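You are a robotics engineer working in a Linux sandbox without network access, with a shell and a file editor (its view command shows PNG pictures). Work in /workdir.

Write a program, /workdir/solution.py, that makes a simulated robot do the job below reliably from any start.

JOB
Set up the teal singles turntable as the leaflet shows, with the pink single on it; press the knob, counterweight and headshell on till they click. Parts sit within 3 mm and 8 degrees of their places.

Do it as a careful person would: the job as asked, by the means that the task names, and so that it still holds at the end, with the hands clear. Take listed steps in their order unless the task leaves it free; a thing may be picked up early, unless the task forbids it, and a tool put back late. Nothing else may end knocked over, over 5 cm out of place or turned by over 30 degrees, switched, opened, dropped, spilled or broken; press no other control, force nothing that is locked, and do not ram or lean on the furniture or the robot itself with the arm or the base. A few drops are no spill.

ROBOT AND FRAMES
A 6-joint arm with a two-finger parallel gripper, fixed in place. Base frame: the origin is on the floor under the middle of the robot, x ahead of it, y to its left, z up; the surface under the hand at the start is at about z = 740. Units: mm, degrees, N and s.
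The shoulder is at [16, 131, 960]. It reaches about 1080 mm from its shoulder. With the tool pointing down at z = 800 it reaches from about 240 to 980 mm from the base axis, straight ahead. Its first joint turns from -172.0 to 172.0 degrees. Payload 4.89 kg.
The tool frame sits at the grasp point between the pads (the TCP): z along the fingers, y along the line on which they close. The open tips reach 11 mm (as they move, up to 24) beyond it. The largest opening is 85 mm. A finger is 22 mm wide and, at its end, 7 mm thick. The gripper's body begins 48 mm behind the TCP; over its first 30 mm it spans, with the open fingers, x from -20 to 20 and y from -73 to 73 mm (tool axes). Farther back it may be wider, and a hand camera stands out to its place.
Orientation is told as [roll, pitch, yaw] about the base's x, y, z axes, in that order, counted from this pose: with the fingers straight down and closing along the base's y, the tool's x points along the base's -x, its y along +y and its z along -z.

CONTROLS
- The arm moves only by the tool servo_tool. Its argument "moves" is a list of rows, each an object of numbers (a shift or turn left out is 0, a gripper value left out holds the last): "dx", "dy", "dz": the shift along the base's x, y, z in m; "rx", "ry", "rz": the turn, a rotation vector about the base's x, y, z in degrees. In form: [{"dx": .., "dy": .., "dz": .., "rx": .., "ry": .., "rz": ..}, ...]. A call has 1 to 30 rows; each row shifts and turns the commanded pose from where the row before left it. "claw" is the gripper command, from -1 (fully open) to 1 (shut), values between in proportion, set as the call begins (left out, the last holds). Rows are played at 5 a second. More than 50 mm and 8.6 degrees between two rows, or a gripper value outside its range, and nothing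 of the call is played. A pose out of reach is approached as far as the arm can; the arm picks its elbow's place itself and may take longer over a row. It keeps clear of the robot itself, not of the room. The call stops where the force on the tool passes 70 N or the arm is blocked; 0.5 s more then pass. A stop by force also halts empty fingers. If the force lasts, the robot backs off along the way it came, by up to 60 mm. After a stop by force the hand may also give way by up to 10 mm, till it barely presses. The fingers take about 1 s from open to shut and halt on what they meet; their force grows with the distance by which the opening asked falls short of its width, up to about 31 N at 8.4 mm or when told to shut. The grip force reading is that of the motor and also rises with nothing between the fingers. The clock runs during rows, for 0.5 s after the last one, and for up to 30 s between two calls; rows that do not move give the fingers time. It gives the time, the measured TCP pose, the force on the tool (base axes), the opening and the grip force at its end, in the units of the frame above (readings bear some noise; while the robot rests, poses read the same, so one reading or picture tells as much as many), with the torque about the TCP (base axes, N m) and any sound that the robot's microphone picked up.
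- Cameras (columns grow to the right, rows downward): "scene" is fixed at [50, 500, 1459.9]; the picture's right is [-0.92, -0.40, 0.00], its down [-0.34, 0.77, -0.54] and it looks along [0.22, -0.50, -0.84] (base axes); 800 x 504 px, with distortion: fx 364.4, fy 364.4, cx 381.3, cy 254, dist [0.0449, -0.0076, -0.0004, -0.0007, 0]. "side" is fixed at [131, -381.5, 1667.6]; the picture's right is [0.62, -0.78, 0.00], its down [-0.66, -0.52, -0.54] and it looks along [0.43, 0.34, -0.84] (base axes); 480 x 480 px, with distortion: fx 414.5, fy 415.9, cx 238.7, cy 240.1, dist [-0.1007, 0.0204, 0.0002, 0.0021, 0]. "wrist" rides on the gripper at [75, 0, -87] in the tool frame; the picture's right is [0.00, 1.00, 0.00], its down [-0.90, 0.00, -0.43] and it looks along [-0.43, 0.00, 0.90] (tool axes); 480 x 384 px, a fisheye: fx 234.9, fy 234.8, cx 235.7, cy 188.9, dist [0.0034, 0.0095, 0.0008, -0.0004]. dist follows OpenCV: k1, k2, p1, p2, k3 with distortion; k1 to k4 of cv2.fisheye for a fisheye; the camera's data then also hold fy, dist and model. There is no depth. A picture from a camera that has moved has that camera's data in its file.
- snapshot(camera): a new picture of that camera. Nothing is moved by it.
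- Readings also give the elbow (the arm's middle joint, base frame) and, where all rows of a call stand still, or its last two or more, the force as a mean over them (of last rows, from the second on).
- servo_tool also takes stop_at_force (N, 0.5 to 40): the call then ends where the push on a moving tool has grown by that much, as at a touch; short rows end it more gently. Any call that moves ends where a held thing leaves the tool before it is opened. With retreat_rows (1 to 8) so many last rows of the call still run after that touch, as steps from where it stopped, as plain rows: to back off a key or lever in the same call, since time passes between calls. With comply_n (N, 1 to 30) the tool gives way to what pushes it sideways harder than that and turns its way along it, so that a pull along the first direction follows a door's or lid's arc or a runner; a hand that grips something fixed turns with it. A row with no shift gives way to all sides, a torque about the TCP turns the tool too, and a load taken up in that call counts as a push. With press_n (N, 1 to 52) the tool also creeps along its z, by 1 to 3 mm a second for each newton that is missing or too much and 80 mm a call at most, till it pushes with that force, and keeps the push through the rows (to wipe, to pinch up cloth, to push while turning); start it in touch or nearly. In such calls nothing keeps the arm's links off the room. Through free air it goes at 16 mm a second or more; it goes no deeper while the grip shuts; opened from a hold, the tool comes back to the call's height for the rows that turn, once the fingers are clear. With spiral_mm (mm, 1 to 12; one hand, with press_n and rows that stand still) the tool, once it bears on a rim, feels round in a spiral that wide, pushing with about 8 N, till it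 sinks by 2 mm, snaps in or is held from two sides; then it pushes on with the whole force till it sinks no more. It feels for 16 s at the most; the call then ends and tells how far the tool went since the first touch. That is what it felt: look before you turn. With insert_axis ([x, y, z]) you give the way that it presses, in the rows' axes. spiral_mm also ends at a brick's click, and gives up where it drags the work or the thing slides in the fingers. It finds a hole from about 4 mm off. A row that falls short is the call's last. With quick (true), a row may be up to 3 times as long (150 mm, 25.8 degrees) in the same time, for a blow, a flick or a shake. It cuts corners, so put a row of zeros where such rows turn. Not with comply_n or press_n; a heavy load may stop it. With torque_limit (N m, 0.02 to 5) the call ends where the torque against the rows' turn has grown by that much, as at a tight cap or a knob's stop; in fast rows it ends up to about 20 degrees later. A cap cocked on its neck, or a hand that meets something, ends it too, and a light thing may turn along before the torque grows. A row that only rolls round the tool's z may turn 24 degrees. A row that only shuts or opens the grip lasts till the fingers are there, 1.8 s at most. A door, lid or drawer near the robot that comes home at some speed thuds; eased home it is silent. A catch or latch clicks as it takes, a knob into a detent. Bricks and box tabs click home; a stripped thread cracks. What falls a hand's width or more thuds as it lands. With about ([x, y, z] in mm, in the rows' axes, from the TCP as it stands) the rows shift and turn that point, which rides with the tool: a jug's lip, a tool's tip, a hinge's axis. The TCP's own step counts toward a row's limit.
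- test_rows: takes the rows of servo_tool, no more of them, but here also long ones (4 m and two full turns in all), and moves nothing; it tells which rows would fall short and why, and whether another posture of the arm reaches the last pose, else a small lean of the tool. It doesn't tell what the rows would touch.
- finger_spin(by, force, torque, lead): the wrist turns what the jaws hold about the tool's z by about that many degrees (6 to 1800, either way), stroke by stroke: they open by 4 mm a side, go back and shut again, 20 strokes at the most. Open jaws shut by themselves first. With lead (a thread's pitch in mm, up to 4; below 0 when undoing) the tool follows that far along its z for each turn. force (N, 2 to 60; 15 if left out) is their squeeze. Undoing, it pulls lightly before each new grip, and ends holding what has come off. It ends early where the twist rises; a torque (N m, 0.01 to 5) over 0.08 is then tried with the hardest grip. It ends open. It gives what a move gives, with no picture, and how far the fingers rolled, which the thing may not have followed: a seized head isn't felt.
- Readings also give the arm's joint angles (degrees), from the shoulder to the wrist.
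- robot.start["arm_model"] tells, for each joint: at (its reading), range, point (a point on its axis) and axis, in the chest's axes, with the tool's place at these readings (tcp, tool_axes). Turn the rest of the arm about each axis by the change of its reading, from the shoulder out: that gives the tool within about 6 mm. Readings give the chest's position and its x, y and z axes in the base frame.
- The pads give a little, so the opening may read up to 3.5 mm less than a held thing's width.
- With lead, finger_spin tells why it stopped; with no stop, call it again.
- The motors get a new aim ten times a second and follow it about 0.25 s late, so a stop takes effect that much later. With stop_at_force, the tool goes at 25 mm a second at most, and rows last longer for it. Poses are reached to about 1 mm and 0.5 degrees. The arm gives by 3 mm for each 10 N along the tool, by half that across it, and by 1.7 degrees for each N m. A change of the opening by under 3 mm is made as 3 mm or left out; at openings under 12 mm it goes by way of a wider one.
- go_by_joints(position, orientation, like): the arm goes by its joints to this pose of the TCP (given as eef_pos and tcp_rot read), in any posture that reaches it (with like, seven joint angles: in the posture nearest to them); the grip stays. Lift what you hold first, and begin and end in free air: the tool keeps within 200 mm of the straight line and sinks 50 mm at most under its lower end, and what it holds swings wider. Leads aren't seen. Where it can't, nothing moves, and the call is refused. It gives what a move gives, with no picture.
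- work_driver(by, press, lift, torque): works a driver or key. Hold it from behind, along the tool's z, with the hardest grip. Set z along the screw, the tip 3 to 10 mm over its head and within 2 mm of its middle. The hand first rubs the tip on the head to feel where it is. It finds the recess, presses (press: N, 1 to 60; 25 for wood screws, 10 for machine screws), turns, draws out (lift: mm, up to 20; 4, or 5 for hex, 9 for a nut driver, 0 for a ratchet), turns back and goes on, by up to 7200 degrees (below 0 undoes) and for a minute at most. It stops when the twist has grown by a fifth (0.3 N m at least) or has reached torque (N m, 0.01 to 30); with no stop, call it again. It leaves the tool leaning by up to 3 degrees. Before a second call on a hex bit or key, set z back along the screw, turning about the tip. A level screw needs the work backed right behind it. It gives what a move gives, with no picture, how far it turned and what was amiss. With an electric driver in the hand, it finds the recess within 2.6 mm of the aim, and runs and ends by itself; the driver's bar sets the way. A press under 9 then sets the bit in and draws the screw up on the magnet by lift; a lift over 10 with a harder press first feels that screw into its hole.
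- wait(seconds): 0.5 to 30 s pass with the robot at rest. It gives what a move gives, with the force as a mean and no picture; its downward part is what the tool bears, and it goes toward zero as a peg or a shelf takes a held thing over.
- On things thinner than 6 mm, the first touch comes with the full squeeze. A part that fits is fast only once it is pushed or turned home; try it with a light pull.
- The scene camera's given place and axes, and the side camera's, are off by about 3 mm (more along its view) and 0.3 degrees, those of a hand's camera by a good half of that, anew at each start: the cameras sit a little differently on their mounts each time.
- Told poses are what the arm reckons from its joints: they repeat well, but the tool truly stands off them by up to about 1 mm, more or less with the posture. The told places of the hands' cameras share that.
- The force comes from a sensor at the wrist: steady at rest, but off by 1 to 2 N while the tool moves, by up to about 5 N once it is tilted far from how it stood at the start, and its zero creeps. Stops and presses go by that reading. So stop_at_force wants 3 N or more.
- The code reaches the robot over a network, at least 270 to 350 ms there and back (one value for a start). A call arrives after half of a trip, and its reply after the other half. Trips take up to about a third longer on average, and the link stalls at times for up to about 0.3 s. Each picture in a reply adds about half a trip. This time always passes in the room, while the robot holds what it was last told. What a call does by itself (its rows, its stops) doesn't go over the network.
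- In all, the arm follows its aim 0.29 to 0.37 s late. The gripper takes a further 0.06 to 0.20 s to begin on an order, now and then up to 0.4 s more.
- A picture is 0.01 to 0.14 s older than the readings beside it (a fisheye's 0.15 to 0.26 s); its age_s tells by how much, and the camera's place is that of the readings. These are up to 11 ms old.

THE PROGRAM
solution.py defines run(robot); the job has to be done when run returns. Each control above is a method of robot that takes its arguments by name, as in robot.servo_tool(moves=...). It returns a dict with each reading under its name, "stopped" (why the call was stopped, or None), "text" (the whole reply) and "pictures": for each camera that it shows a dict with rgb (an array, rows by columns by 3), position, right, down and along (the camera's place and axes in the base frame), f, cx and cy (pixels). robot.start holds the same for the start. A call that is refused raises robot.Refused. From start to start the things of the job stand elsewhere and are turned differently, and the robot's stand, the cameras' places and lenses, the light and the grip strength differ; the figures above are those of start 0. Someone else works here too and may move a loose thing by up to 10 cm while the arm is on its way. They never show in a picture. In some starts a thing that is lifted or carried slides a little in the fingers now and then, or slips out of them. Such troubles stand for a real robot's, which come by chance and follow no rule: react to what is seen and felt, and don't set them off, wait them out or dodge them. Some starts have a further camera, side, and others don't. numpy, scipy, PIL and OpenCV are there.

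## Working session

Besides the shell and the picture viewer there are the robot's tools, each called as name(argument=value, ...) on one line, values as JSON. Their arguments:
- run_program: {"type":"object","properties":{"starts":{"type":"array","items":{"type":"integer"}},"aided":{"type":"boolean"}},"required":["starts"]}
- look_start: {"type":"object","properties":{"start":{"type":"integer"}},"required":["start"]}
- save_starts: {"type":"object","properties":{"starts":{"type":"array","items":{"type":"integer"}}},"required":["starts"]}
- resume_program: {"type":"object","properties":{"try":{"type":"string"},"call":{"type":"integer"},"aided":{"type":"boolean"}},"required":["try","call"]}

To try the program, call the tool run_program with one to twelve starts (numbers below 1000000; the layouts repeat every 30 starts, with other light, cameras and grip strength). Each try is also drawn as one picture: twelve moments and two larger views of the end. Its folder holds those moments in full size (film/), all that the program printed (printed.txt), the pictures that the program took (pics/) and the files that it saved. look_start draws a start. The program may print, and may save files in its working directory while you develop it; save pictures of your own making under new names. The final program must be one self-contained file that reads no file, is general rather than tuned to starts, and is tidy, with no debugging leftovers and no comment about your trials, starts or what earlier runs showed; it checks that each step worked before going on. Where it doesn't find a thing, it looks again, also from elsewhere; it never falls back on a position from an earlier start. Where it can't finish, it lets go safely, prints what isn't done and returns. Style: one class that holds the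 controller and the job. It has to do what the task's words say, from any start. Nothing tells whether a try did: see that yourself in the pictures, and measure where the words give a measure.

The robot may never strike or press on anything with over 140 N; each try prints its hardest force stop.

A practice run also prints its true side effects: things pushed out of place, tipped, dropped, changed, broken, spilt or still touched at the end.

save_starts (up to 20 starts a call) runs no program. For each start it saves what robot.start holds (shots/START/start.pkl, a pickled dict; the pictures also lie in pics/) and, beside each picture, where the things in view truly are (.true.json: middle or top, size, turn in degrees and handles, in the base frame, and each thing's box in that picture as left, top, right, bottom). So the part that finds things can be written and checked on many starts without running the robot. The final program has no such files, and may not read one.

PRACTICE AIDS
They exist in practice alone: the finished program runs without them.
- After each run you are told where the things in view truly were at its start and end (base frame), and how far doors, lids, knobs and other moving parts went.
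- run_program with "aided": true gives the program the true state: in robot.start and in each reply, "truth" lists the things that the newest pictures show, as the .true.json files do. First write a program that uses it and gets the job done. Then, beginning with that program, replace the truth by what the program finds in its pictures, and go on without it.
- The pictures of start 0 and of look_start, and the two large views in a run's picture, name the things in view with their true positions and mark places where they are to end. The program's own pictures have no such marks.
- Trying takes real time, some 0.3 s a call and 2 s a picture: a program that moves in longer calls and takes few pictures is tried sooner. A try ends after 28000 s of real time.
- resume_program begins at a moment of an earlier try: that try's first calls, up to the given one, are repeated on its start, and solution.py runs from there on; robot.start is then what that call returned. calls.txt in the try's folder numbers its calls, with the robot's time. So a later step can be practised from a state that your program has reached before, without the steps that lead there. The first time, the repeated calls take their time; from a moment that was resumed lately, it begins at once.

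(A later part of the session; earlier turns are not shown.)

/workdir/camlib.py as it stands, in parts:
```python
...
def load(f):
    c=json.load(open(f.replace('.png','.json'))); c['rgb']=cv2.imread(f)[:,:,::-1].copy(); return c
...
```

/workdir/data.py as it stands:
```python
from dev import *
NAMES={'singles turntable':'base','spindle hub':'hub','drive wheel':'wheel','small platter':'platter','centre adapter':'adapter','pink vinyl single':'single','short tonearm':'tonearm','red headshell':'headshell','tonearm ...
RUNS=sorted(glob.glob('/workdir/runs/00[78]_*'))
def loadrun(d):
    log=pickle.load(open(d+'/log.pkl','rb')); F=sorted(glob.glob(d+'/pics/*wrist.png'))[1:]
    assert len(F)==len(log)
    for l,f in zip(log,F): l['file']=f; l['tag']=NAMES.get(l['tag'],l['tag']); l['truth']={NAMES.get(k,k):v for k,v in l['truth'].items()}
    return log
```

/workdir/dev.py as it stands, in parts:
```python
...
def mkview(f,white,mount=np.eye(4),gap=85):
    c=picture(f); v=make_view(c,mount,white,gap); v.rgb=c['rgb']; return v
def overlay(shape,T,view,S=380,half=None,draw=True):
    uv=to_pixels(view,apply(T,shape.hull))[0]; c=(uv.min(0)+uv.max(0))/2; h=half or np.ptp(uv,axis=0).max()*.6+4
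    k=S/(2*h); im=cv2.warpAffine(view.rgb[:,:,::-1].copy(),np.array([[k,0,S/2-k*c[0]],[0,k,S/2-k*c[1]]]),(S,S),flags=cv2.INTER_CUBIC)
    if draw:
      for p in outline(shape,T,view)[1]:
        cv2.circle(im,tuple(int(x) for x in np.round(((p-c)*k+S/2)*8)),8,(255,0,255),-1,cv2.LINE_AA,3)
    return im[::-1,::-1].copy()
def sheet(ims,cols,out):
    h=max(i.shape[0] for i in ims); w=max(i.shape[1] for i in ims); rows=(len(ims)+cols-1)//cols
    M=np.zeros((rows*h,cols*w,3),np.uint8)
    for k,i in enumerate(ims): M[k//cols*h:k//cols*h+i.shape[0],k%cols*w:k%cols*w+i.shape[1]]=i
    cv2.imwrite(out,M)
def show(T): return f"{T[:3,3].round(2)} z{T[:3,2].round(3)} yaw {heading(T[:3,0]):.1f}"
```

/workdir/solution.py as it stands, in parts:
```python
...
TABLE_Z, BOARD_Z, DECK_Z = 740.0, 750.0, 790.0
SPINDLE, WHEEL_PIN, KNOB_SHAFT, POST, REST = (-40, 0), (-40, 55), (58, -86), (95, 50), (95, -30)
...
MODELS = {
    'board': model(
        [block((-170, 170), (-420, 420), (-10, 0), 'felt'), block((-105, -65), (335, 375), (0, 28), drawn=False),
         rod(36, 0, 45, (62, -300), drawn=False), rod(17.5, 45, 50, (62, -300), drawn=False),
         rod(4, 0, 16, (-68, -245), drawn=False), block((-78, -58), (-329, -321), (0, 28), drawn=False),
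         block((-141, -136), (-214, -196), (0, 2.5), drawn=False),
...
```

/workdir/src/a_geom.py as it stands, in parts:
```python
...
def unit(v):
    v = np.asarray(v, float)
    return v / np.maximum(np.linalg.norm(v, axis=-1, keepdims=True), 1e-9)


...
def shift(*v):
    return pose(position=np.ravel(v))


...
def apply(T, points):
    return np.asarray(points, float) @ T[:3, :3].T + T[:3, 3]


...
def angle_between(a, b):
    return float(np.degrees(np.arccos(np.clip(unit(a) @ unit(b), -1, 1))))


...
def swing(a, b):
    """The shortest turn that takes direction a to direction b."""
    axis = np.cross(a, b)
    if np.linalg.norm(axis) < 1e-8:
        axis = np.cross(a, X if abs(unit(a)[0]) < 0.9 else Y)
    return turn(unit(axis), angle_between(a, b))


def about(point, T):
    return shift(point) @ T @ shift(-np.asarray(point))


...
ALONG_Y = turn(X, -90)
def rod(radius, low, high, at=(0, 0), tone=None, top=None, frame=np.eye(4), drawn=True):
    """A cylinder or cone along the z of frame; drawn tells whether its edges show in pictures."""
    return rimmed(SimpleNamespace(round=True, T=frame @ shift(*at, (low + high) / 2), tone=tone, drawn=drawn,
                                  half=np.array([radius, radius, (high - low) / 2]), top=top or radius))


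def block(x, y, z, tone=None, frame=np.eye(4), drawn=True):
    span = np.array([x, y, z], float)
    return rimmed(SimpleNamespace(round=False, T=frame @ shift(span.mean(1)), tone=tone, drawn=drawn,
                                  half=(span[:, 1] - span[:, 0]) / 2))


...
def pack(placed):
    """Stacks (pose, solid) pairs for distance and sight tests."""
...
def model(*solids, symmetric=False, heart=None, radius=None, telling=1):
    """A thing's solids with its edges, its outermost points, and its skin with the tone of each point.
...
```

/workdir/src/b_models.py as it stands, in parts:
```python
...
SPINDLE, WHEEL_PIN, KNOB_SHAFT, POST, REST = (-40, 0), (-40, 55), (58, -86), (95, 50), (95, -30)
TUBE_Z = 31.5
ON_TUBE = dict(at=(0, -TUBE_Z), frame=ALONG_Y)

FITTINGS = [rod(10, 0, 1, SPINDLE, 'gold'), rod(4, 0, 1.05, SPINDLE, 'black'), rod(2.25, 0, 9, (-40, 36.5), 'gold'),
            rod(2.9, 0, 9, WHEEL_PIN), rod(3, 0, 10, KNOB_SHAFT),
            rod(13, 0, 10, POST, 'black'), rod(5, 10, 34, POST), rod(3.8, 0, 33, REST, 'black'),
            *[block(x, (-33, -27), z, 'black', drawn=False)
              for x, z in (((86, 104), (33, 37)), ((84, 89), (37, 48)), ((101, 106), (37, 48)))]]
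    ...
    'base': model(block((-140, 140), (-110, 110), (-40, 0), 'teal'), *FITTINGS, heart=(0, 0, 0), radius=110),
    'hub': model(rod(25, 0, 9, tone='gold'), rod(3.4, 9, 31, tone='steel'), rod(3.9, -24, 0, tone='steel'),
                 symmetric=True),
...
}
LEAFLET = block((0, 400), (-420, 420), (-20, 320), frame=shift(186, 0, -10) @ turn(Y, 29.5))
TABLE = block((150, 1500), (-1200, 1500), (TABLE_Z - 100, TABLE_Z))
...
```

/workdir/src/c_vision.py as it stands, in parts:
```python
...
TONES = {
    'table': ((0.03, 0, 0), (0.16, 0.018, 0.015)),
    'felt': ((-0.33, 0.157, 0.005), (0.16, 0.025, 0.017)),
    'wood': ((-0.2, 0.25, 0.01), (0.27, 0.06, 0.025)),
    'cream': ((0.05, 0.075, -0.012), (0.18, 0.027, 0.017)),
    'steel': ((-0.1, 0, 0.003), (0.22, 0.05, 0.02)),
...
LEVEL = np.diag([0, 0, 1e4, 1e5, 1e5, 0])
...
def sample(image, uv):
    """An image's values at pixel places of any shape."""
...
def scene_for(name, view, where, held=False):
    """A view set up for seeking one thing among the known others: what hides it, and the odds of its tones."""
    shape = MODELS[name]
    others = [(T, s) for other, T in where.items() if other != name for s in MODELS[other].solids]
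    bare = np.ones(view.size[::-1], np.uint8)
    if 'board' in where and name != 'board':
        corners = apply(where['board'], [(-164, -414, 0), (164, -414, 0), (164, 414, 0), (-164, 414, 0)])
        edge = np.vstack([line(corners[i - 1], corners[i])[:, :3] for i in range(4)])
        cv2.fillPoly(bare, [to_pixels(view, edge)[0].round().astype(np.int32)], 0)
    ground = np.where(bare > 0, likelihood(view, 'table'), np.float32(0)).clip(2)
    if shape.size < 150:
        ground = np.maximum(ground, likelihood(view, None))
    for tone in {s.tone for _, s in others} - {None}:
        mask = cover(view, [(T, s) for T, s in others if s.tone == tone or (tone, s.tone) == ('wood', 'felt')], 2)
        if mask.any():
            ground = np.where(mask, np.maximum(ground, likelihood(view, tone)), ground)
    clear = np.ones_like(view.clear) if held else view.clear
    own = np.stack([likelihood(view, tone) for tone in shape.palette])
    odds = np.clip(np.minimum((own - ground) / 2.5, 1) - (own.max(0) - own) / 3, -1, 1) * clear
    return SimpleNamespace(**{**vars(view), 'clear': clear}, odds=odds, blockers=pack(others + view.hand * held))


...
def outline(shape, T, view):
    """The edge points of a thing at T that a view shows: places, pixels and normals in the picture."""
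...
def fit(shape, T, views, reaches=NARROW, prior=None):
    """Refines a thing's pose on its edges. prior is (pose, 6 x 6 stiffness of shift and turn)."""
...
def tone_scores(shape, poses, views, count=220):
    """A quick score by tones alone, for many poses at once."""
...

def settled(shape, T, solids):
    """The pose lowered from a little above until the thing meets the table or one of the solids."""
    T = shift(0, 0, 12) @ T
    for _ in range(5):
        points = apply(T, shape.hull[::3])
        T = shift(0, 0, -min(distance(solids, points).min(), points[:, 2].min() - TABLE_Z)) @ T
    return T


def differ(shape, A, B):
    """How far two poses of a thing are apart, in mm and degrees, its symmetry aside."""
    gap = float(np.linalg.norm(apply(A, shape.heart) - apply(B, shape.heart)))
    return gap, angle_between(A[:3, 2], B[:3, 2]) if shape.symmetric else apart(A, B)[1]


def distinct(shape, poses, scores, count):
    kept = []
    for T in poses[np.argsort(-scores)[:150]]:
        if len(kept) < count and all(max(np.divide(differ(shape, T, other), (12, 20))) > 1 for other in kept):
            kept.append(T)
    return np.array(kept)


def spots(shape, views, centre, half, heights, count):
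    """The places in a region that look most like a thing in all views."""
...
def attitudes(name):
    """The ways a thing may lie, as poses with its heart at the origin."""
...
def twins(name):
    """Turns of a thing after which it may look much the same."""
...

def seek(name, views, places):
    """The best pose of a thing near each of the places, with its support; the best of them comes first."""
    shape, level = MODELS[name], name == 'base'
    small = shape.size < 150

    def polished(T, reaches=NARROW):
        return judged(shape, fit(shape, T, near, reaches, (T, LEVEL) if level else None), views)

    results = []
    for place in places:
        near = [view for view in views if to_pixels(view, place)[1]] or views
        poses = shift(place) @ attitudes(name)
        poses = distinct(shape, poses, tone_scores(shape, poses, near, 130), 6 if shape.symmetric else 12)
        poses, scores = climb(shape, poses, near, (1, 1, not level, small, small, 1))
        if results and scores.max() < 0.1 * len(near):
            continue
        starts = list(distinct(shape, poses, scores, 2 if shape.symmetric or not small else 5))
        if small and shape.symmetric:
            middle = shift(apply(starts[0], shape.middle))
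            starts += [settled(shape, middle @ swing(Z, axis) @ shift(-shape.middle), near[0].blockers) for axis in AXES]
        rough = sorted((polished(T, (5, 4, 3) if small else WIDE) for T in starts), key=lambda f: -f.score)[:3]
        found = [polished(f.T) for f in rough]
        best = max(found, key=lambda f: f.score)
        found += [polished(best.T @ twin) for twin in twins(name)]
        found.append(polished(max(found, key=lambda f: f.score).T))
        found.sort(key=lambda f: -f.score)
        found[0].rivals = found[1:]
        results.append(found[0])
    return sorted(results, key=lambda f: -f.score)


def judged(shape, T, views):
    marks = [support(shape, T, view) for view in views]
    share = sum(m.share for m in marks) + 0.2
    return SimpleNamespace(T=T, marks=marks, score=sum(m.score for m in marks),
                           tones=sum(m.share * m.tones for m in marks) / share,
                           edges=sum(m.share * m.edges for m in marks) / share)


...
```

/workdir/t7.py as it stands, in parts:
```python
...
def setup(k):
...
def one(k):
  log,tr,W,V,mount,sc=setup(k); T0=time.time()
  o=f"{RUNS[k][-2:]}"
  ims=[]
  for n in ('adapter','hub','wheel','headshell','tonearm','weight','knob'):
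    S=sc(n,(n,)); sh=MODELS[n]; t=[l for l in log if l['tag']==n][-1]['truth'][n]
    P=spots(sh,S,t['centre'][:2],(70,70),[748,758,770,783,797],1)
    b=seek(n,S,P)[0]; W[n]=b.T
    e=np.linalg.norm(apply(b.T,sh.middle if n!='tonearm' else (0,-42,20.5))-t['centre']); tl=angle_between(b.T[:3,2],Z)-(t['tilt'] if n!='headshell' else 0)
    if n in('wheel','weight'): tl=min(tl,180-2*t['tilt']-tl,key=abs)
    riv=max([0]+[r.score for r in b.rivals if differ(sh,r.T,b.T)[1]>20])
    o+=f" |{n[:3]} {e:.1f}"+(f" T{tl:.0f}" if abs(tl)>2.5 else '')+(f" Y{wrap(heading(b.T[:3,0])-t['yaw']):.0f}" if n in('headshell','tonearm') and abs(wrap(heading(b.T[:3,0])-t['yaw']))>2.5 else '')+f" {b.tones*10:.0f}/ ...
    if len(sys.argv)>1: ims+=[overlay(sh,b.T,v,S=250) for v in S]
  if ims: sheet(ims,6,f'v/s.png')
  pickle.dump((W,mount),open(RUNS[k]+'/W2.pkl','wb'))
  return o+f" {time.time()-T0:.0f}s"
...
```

View /workdir/v/s.png

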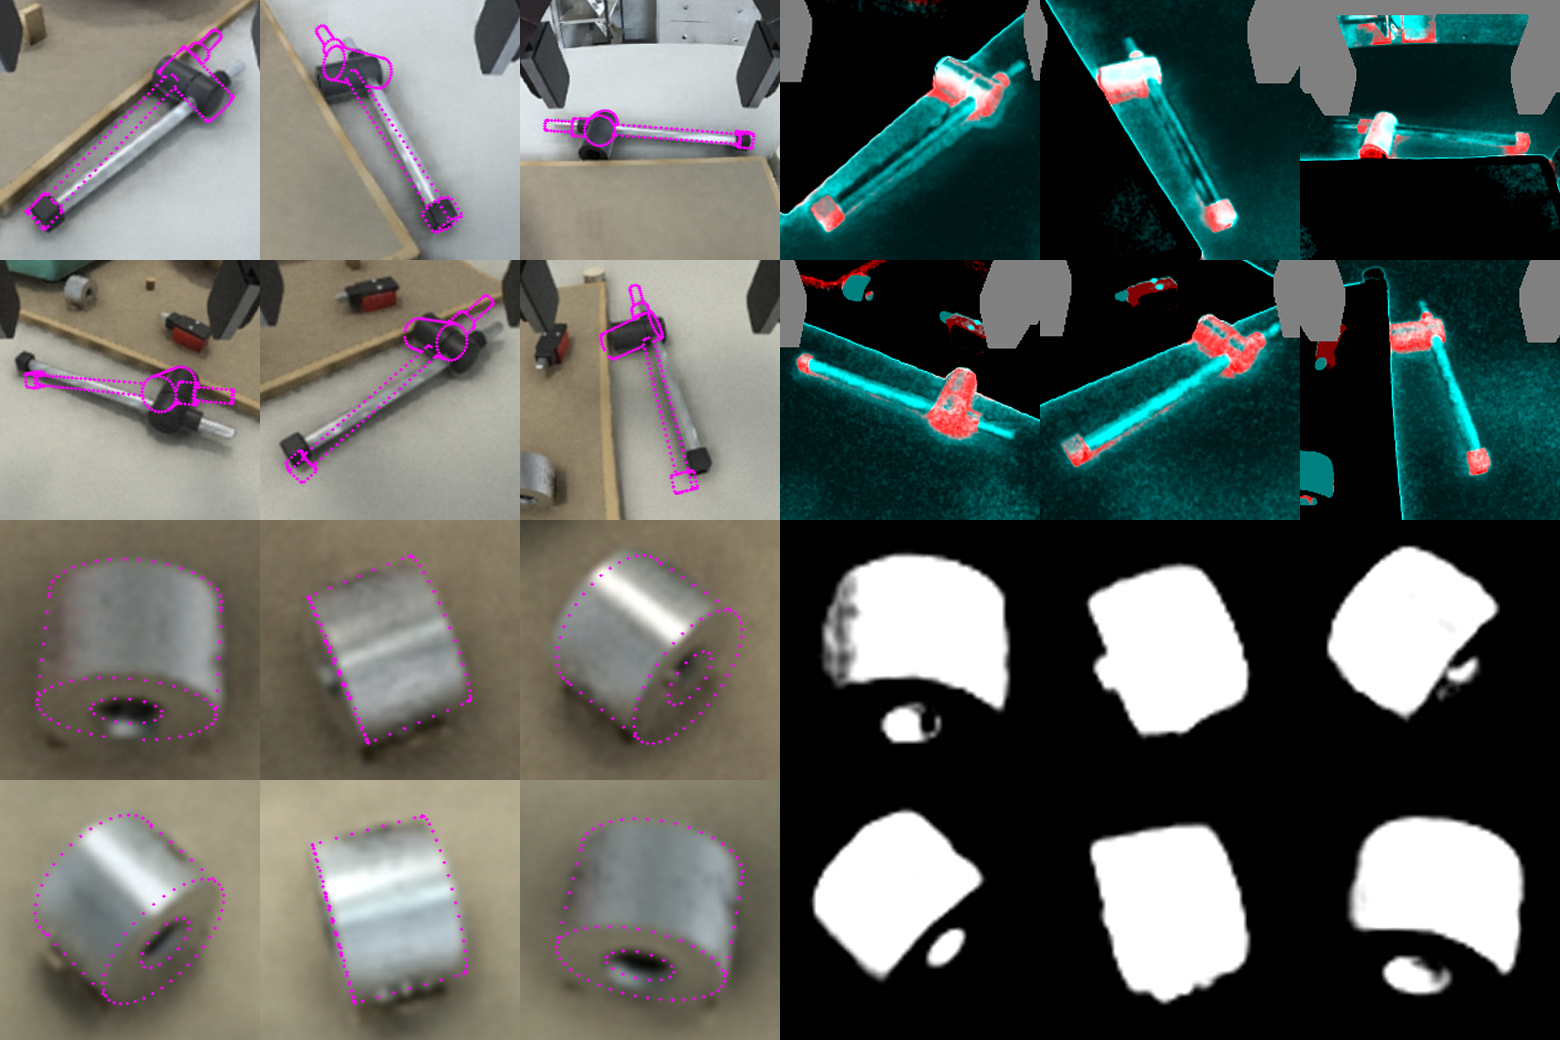

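```bash
cd /workdir; python - <<'E'
s=open('src/c_vision.py').read()
s=s.replace("""    odds = np.clip(np.minimum((own - ground) / 2.5, 1) - (own.max(0) - own) / 3, -1, 1) * clear
""","""    least = np.float32([[[-2 - np.log(np.prod(TONES[tone][1]))]] for tone in shape.palette])
    odds = np.clip((own - ground) / 2.5, np.clip((own - least) / 2 - 0.25, -1, -0.25), 1)
    odds = np.maximum(odds - (own.max(0) - own) / 3, -1) * clear
""")
s=s.replace("""        poses = shift(place) @ attitudes(name)
        poses = distinct(shape, poses, tone_scores(shape, poses, near, 130), 6 if shape.symmetric else 12)
""","""        poses = shift(place) @ attitudes(name)
        poses = np.vstack([poses] + [lying(shape, poses, floor) for floor in (TABLE_Z, BOARD_Z, DECK_Z)
                                     if small and -5 < place[2] - floor < 40])
        poses = distinct(shape, poses, tone_scores(shape, poses, near, 110), 6 if shape.symmetric else 14)
""")
s=s.replace("def settled(","""def lying(shape, poses, floor):
    \"\"\"The poses moved up or down to touch a level floor.\"\"\"
    poses = poses.copy()
    poses[:, 2, 3] = floor - (poses[:, 2, :3] @ shape.hull.T).min(1)
    return poses


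def settled(""")
s=s.replace("""        found.append(polished(max(found, key=lambda f: f.score).T))
""","""        found.append(steadied(shape, polished(max(found, key=lambda f: f.score).T), near, views))
""").replace("""        found.sort(key=lambda f: -f.score)
        found[0].rivals = found[1:]
        results.append(found[0])
""","""        found[-1].rivals = found[:-1]
        results.append(found[-1])
""")
s=s.replace("def seek(name","""def steadied(shape, found, near, views):
    \"\"\"Prefers lying flat, or on the side, to a slight lean that the views don't insist on.\"\"\"
    axis = found.T[:3, 2]
    upright = abs(axis[2]) > 0.7
    steady = Z * np.sign(axis[2]) if upright else unit(axis * (1, 1, 0))
    if angle_between(axis, steady) > 12 or not (upright or shape.symmetric):
        return found
    T = about(apply(found.T, shape.middle), swing(axis, steady)) @ found.T
    locked = np.eye(3)[:2] if upright else np.cross(Z, steady)[None]
    stiffness = np.zeros((6, 6))
    stiffness[3:, 3:] = 1e4 * locked.T @ locked
    flat = judged(shape, fit(shape, T, near, prior=(T, stiffness)), views)
    return flat if flat.score > found.score - 0.1 * abs(found.score) else found


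def seek(name""")
open('src/c_vision.py','w').write(s)
E
export OMP_NUM_THREADS=1 OPENBLAS_NUM_THREADS=1; python t7.py 2>&1 | cut -c1-260
```

```text
t1 |ada 0.3 6/6 d0.5 |hub 0.5 4/4 d0.1 |whe 0.5 6/6 |hea 0.1 5/4 d1.2 |ton 0.7 7/4 d1.6 |wei 0.3 5/4 |kno 0.7 6/5 d0.4 7s
12 |ada 0.6 8/5 d0.5 |hub 0.4 6/5 d0.1 |whe 0.5 5/5 |hea 0.6 4/4 d1.1 |ton 0.5 7/4 d1.5 |wei 0.8 5/3 |kno 0.7 5/4 d0.4 8s
15 |ada 0.9 8/6 d0.7 |hub 0.6 5/5 d0.2 |whe 1.1 6/6 |hea 0.9 6/4 d1.3 |ton 89.6 T-20 Y41 2/1 d-0.9 |wei 0.7 4/4 |kno 0.9 5/4 d0.4 7s
24 |ada 0.8 8/5 d0.4 |hub 0.8 7/4 d0.1 |whe 1.1 4/5 |hea 1.1 6/4 d1.1 |ton 1.8 6/3 d1.4 |wei 1.2 5/4 |kno 1.0 4/4 d0.1 7s
t6 |ada 0.8 8/5 d0.4 |hub 1.9 5/4 d0.2 |whe 0.6 3/5 |hea 0.5 5/3 d0.9 |ton 1.2 8/4 d0.6 |wei 1.1 7/4 |kno 0.9 2/3 d0.2 7s
t8 |ada 0.9 9/6 d0.8 |hub 0.7 7/5 d0.2 |whe 1.0 6/6 |hea 0.9 6/4 d1.3 |ton 1.1 Y-31 5/4 d1.6 |wei 0.7 3/4 |kno 1.1 6/5 d0.3 8s
32 |ada 0.6 8/6 d0.8 |hub 0.7 7/5 d0.2 |whe 0.5 5/6 |hea 0.6 5/4 d1.2 |ton 1.2 4/4 d1.3 |wei 1.0 3/4 |kno 1.1 7/4 d0.3 8s
35 |ada 0.8 6/5 d0.6 |hub 0.6 4/4 d0.1 |whe 0.5 4/6 |hea 0.8 5/4 d1.1 |ton 0.8 7/4 d1.3 |wei 0.8 6/4 |kno 1.1 4/4 d0.3 7s
40 |ada 0.5 9/6 d0.7 |hub 0.5 7/5 d0.2 |whe 0.7 5/6 |hea 0.7 6/4 d1.1 |ton 1.1 Y-19 5/4 d1.8 |wei 0.7 4/4 |kno 0.8 4/5 d0.4 7s
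41 |ada 1.2 8/6 d0.7 |hub 0.5 T84 4/3 d0.8 |whe 1.1 4/5 |hea 1.0 5/4 d1.0 |ton 3.5 T3 Y-3 6/3 d0.7 |wei 1.0 4/3 |kno 1.0 7/4 d0.4 7s
46 |ada 1.1 9/6 d0.4 |hub 1.1 7/4 d0.0 |whe 1.2 4/6 |hea 1.6 5/4 d1.1 |ton 1.2 Y-3 6/4 d1.2 |wei 1.7 5/3 |kno 1.4 8/4 d0.4 7s
49 |ada 1.0 8/6 d0.6 |hub 1.0 7/5 d0.2 |whe 0.4 4/6 |hea 1.2 5/4 d1.0 |ton 0.9 6/4 d1.5 |wei 1.1 4/4 |kno 1.1 7/5 d0.4 8s
52 |ada 0.6 9/6 d0.8 |hub 0.8 7/5 d0.2 |whe 0.7 6/7 |hea 0.6 6/4 d1.4 |ton 1.0 6/4 d1.7 |wei 0.6 3/4 |kno 1.1 7/5 d0.3 9s
55 |ada 0.7 6/6 d0.6 |hub 1.8 T87 4/3 d0.2 |whe 0.5 4/6 |hea 0.8 6/4 d1.2 |ton 0.6 5/4 d1.6 |wei 0.7 3/4 |kno 0.5 3/5 d0.3 8s
57 |ada 1.3 6/6 d0.7 |hub 1.1 7/5 d0.2 |whe 0.7 4/5 |hea 0.6 6/4 d1.1 |ton 1.1 8/4 d1.4 |wei 1.0 6/3 |kno 1.1 1/4 d0.3 7s
59 |ada 0.5 8/6 d0.6 |hub 0.6 6/5 d0.1 |whe 0.6 4/6 |hea 0.5 5/4 d1.3 |ton 0.7 8/5 d1.4 |wei 0.5 4/3 |kno 0.8 8/4 d0.1 7s
```

```bash
cd /workdir; python - <<'E'
from t7 import *
ims=[]
for k in ('1','15','41','55','35','8','46','6'):
  k=[i for i,r in enumerate(RUNS) if r.endswith('start'+k)][0]; n='hub'
  log=loadrun(RUNS[k]); _,white,_=pickle.load(open(RUNS[k]+'/W.pkl','rb')); W,mount=pickle.load(open(RUNS[k]+'/W2.pkl','rb'))
  S=[scene_for(n,mkview(l['file'],white,mount),W) for l in log if l['tag']==n]
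  ims+=[overlay(MODELS[n],W[n],v,S=300,draw=False) for v in S]
sheet(ims,6,'v/s.png')
E
```

```text
(no output)
```

View /workdir/v/s.png

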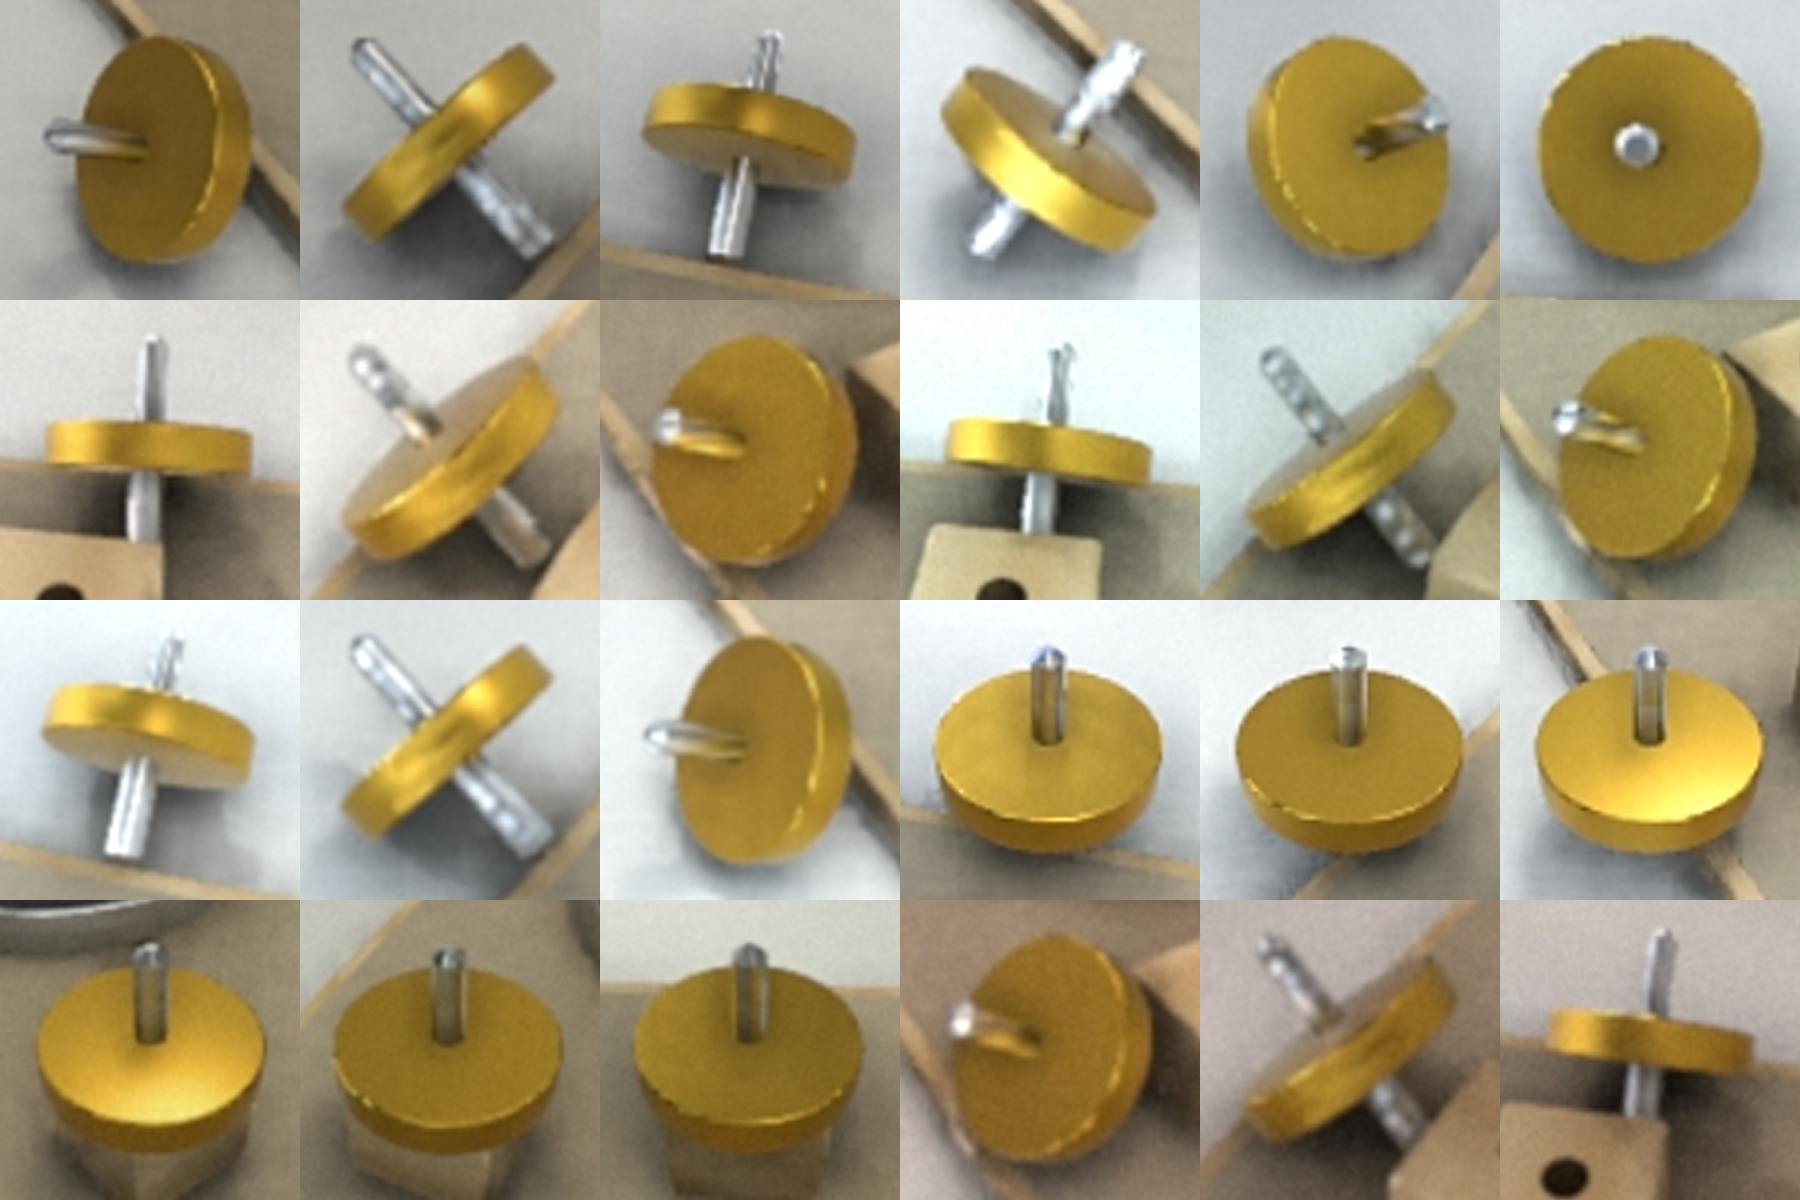

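```bash
cd /workdir; python - <<'E'
s=open('src/c_vision.py').read()
i=s.index("        found = [polished(f.T) for f in rough]"); j=s.index("    return sorted(results")
s=s[:i]+'''        best = max((polished(f.T) for f in rough), key=lambda f: f.score)
        for _ in range(2):
            best = max([polished(best.T @ twin) for twin in twins(name)] + [polished(best.T)], key=lambda f: f.score)
        results.append(steadied(shape, best, near, views))
'''+s[j:]
open('src/c_vision.py','w').write(s)
s=open('t7.py').read()
s=s.replace("riv=max([0]+[r.score for r in b.rivals if differ(sh,r.T,b.T)[1]>20])","riv=max(judged(sh,fit(sh,b.T@t,S),S).score for t in twins(n))").replace("783,797],1)","783,797],3 if n=='tonearm' else 1)")
open('t7.py','w').write(s)
E
export OMP_NUM_THREADS=1 OPENBLAS_NUM_THREADS=1; python t7.py 2>&1 | cut -c1-260 | sed 's/|ada[^|]*//; s/|whe[^|]*//'
cat > t9.py <<'E'
from data import *
from multiprocessing import Pool
def load(n,tag=None):
  out=[]
  for d in RUNS:
    log=loadrun(d); _,white,_=pickle.load(open(d+'/W.pkl','rb')); W,mount=pickle.load(open(d+'/W2.pkl','rb'))
    S=[scene_for(n,mkview(l['file'],white,mount),W) for l in log if l['tag']==n]
    for v in S: v.likelihoods=v.colour=v.around=None
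    if judged(MODELS[n],W[n],S).edges>.25 or n=='base': out.append([W[n],S])
  return out
def light(solids):
  hull=np.vstack([s.rim for s in solids])
  return SimpleNamespace(solids=solids,body=pack([(np.eye(4),s) for s in solids]),edges=np.vstack([s.edges for s in solids if s.drawn]),middle=(hull.min(0)+hull.max(0))/2)
def energy(m,D):
  e=0;n=0
  for T,S in D:
    for v in S:
      p,uv,nm=outline(m,T,v); a=np.linalg.norm(sample(v.across,uv)*nm[:,:1]+sample(v.downward,uv)*nm[:,1:],axis=1); e+=np.sqrt(a+1).sum(); n+=len(a)
  return e/n
F={'hub':(lambda r,h,a,t,t2,r2,b,l:[rod(r,4.5-h/2,4.5+h/2),rod(a,9,t),rod(a,t,t2,top=r2),rod(b,-l,0)],[25,9,3.4,30.5,33,1.3,3.9,24]),
'headshell':(lambda w,y0,y1,z0,z1,w2,y2,y3,z2,w3,z3,z4,w4,y5,z5,z6:[block((-w,w),(y0,y1),(z0,z1)),block((-w2,w2),(y2,y3),(z2,z0)),block((-w3,w3),(y1,0),(z3,z4)),block((-w4,w4),(0,y5),(z5,z6))],[8,-36,-8,1,4.6,7.6,-33.3,-8.8,-12,6,-5,4.6,2.5,7.7,-2.2,2.8]),
'tonearm':(lambda r,b,z,r2,y2,r3,y3,r4,w,y4,y5,zs,hs:[rod(r,0,b),rod(r2,10,y2,(0,-z),frame=ALONG_Y),rod(r3,y2,y3,(0,-z),frame=ALONG_Y),rod(r4,y4,-10,(0,-z),frame=ALONG_Y),block((-w,w),(y5,y4),(zs-hs,zs+hs))],[10.5,40,31.5,6.3,20,3.8,41,3.8,5.5,-104,-115,31.5,5.5]),
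'weight':(lambda r,h,r2:[rod(r,-h,h),rod(r2,-h-.05,h+.05)],[13,9,5.2]),
'knob':(lambda r,h:[rod(r,8-h/2,8+h/2)],[11,16]),
'adapter':(lambda r,a,b,r2,r3:[rod(r,0,a),rod(r,a,b,top=r2),rod(r3,-.05,b+.05)],[18.7,8,13,14,3.5]),
'wheel':(lambda r,h,r2,r3:[rod(r,5-h/2,5+h/2),rod(r2,4.95-h/2,5.05+h/2),rod(r3,4.9-h/2,5.1+h/2)],[15,10,11.1,3.1]),
'base':(lambda a,b,c,my,mh,wx,wy,wr,wh,kx,ky,kr,kh,px,py,pr,ph,qr,qh,rx,ry,rr:[rod(a,0,b,SPINDLE),rod(c,0,b+.05,SPINDLE),rod(2.25,0,mh,(-40,my)),rod(wr,0,wh,(wx,wy)),rod(kr,0,kh,(kx,ky)),rod(pr,0,ph,(px,py)),rod(qr,ph,qh,(px,py)),rod(rr,0,33,(rx,ry))],[10,1,4,36.5,9,-40,55,2.9,9,58,-86,3,10,95,50,13,10,5,34,95,-30,3.8])}
def run(n):
  f,p=F[n]; p=np.array(p,float); p0=p.copy(); D=load(n)
  for step in (.5,.4,.3,.2):
    m=light(f(*p))
    for d in D: d[0]=fit(m,d[0],d[1],(2,1.5),(d[0],LEVEL) if n=='base' else None)
    e0=energy(m,D)
    for i in range(len(p)):
      q=p.copy(); q[i]+=step; e1=energy(light(f(*q)),D); q[i]-=2*step; e2=energy(light(f(*q)),D)
      c=e1+e2-2*e0; p[i]+=step*(np.clip(.5*(e2-e1)/c,-1,1) if c<0 else np.sign(e1-e2)); e0=energy(light(f(*p)),D)
  return f"{n} {len(D)} "+' '.join(f"{k}={b:.2f}({a:g})" for k,a,b in zip(f.__code__.co_varnames,p0,p))
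if __name__=='__main__':
  for o in Pool(2).imap(run,sys.argv[1:] or list(F)): print(o)
E
time python t9.py
```

```text
t1 |hub 0.5 4/4 d0.1 |hea 0.1 5/4 d1.2 |ton 0.7 7/4 d1.6 |wei 0.3 5/4 |kno 0.7 6/5 d0.4 12s
12 |hub 0.4 6/5 d0.1 |hea 0.6 4/4 d1.1 |ton 0.5 7/4 d1.5 |wei 0.8 5/3 |kno 0.7 5/4 d0.4 11s
15 |hub 0.6 5/5 d0.2 |hea 0.9 6/4 d1.3 |ton 89.6 T-20 Y41 2/1 d0.1 |wei 0.7 4/4 |kno 0.9 5/4 d0.4 13s
24 |hub 0.8 7/4 d0.1 |hea 1.1 6/4 d1.2 |ton 1.4 7/4 d1.6 |wei 1.2 5/4 |kno 1.0 4/4 d0.1 10s
t6 |hub 1.9 5/4 d0.2 |hea 0.5 5/3 d0.9 |ton 1.2 8/4 d0.6 |wei 1.1 7/4 |kno 0.9 2/3 d0.2 10s
t8 |hub 0.7 7/5 d0.2 |hea 0.9 6/4 d1.3 |ton 1.1 Y-31 5/4 d1.2 |wei 0.7 3/4 |kno 1.1 6/5 d0.3 13s
32 |hub 0.7 7/5 d0.2 |hea 0.6 5/4 d1.2 |ton 1.2 4/4 d1.3 |wei 1.0 3/4 |kno 1.1 7/4 d0.3 13s
35 |hub 0.6 4/4 d0.1 |hea 0.8 5/4 d1.1 |ton 0.8 7/4 d1.1 |wei 0.8 6/4 |kno 1.1 4/4 d0.3 12s
40 |hub 0.5 7/5 d0.2 |hea 0.7 6/4 d1.1 |ton 1.1 Y-19 5/4 d1.0 |wei 0.7 4/4 |kno 0.8 4/5 d0.4 13s
41 |hub 1.1 4/4 d0.3 |hea 1.0 5/4 d1.0 |ton 3.4 T3 Y-3 6/3 d0.7 |wei 1.0 4/3 |kno 1.0 7/4 d0.4 11s
46 |hub 1.1 7/4 d0.1 |hea 1.6 5/4 d1.1 |ton 1.2 Y-3 6/4 d1.0 |wei 1.9 5/3 |kno 1.4 8/4 d0.4 14s
49 |hub 1.0 7/4 d0.2 |hea 1.2 5/4 d1.0 |ton 0.9 6/4 d1.2 |wei 1.1 4/4 |kno 1.1 7/5 d0.4 14s
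52 |hub 0.8 7/5 d0.2 |hea 0.6 6/4 d1.4 |ton 1.0 6/4 d1.5 |wei 0.6 3/4 |kno 1.1 7/5 d0.3 11s
55 |hub 0.4 4/4 d0.2 |hea 0.8 6/4 d1.1 |ton 0.6 5/4 d1.6 |wei 0.7 3/4 |kno 0.5 3/5 d0.3 12s
57 |hub 1.1 7/5 d0.2 |hea 0.6 6/4 d1.1 |ton 1.1 8/4 d1.4 |wei 1.0 6/3 |kno 1.1 1/4 d0.3 11s
59 |hub 0.6 7/5 d0.2 |hea 0.5 5/4 d1.3 |ton 0.7 8/5 d1.3 |wei 0.5 4/3 |kno 0.8 8/4 d0.1 11s
hub 16 r=24.64(25) h=9.03(9) a=3.39(3.4) t=30.01(30.5) t2=32.38(33) r2=1.49(1.3) b=3.91(3.9) l=23.01(24)
headshell 16 w=7.92(8) y0=-35.68(-36) y1=-8.06(-8) z0=1.08(1) z1=3.74(4.6) w2=7.78(7.6) y2=-33.33(-33.3) y3=-9.23(-8.8) z2=-11.61(-12) w3=5.90(6) z3=-4.82(-5) z4=4.53(4.6) w4=2.58(2.5) y5=6.91(7.7) z5=-0.80(-2.2) z6=2.75(2.8)
tonearm 15 r=10.55(10.5) b=39.70(40) z=31.74(31.5) r2=5.99(6.3) y2=20.01(20) r3=3.77(3.8) y3=40.35(41) r4=3.72(3.8) w=5.16(5.5) y4=-103.88(-104) y5=-115.63(-115) zs=31.39(31.5) hs=5.05(5.5)
weight 16 r=12.75(13) h=9.06(9) r2=5.71(5.2)
knob 16 r=10.97(11) h=15.74(16)
adapter 16 r=18.66(18.7) a=8.06(8) b=13.23(13) r2=13.99(14) r3=3.29(3.5)
wheel 16 r=14.92(15) h=9.60(10) r2=11.23(11.1) r3=3.28(3.1)
base 16 a=10.04(10) b=0.53(1) c=3.86(4) my=36.54(36.5) mh=8.50(9) wx=-40.11(-40) wy=54.99(55) wr=2.82(2.9) wh=8.43(9) kx=58.00(58) ky=-86.16(-86) kr=2.89(3) kh=9.06(10) px=95.03(95) py=50.00(50) pr=12.71(13) ph=11.08(10) qr=4.98(5) qh=34.02(34) rx=94.99(95) ry=-30.03(-30) rr=3.70(3.8)
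real	2m7.317s
user	3m0.907s
sys	0m1.282s
```

```bash
cd /workdir; python - <<'E'
s=open('src/b_models.py').read()
i=s.index("    'hub': model("); j=s.index("LEAFLET =")
s=s[:i]+'''    'hub': model(rod(24.7, 0, 9, tone='gold'), rod(3.4, 9, 30, tone='steel'), rod(3.4, 30, 32.5, top=1.5),
                 rod(3.9, -23.2, 0, tone='steel'), symmetric=True),
    'wheel': model(rod(15, 0.2, 9.8, tone='black'), rod(11.2, 0.15, 9.85, tone='gold'), rod(3.3, 0.1, 9.9),
                   symmetric=True, telling=2),
    'platter': model(rod(75, 0, 16, tone='black'), rod(75.05, 0.5, 15, tone='steel', drawn=False),
                     rod(61.1, 15, 16.05, tone='steel'), rod(3.5, 15, 16.1, tone='black'),
                     rod(15.7, 15, 16.1, (43, 0)), rod(15.7, 15, 16.1, (-43, 0)), telling=2),
    'adapter': model(rod(18.7, 0, 8, tone='orange'), rod(18.7, 8, 13.1, tone='orange', top=14),
                     rod(3.4, -0.05, 13.15), symmetric=True),
    'knob': model(rod(11, 0.1, 15.9, tone='cream'), rod(3.5, 0.05, 1, tone='shade'), symmetric=True),
    'tonearm': model(rod(10.5, 0, 39.7, tone='black'), rod(6, 10, 20, tone='black', **ON_TUBE),
                     rod(3.8, 20, 40.4, tone='steel', **ON_TUBE), rod(3.7, -104, -10, tone='steel', **ON_TUBE),
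                     block((-5.2, 5.2), (-115.6, -104), (TUBE_Z - 5.2, TUBE_Z + 5.1), 'black')),
    'headshell': model(block((-7.9, 7.9), (-35.7, -8), (1, 3.9), 'black'),
                       block((-7.7, 7.7), (-33.3, -9.2), (-11.7, 1), 'red'),
                       block((-5.9, 5.9), (-8, 0), (-4.8, 4.6), 'black'),
                       block((-2.5, 2.5), (0, 7), (-2.3, 2.7), 'steel'), heart=(0, -18, -3), radius=11, telling=2),
    'weight': model(rod(12.8, -9, 9, tone='steel'), rod(5.7, -9.05, 9.05), symmetric=True),
    'single': model(rod(87.5, 0, 2, tone='pink'), rod(44.8, -0.05, 2.05, tone='cream'), rod(19, -0.1, 2.1),
                    symmetric=True, telling=2),
}
'''+s[j:]
i=s.index("FITTINGS ="); j=s.index("            *[block(x, (-33")
s=s[:i]+'''FITTINGS = [rod(10, 0, 0.6, SPINDLE, 'gold'), rod(3.9, 0, 0.65, SPINDLE, 'black'), rod(2.25, 0, 8.6, (-40, 36.5), 'gold'),
            rod(2.8, 0, 8.5, WHEEL_PIN), rod(2.9, 0, 9.2, KNOB_SHAFT),
            rod(12.8, 0, 11, POST, 'black'), rod(5, 11, 34, POST), rod(3.7, 0, 33, REST, 'black'),
'''+s[j:]
open('src/b_models.py','w').write(s)
E
cat > t10.py <<'E'
from t7 import *
k,n=sys.argv[1].split(':'); k=[i for i,r in enumerate(RUNS) if r.endswith('start'+k)][0]
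log,tr,W,V,mount,sc=setup(k); S=sc(n,(n,)); sh=MODELS[n]; t=[l for l in log if l['tag']==n][-1]['truth'][n]; print(t, list(W))
P=spots(sh,S,t['centre'][:2],(70,70),[748,758,770,783,797],3); print(P)
ims=[]
for p in P:
  b=seek(n,S,[p])[0]; print(show(b.T),b.score,b.tones,b.edges,tone_scores(sh,b.T[None],S))
  ims+=[overlay(sh,b.T,v,S=330) for v in S]
for v in S[:3]:
    o=np.stack([v.odds[i%len(v.odds)] for i in (0,1,1)],-1); v.rgb=(o*127+128).astype(np.uint8); ims.append(overlay(sh,shift(t['centre']),v,S=330,half=120,draw=False))
sheet(ims,6,'v/s.png')
E
python t10.py 15:tonearm
```

```text
{'name': 'short tonearm', 'centre': [772.0, -386.0, 749.0], 'size': [22.0, 124.0, 40.0], 'yaw': -7.0, 'tilt': 90, 'foot_top_z': [736.0, 763.0]} ['board', 'base', 'single', 'platter', 'adapter', 'hub', 'wheel', 'headshell', 'tonearm', 'knob']
[array([ 813., -387.,  748.]), array([ 702., -387.,  748.]), array([ 825., -408.,  748.])]
[ 812.44 -373.81  734.19] z[-0.13 -0.59  0.8 ] yaw -80.2 -0.38235885621977583 0.11455166687308127 0.1420041830904729 [0.03]
[ 698.06 -407.02  722.35] z[0.06 0.25 0.96] yaw -14.1 -1.345692287306845 -0.4020631404785431 0.0725237577117122 [-0.6]
[ 829.33 -390.52  718.69] z[-0.17 -0.46  0.87] yaw 90.5 -0.6899647496750229 0.10549298177560798 0.11195199643253721 [0.07]
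```

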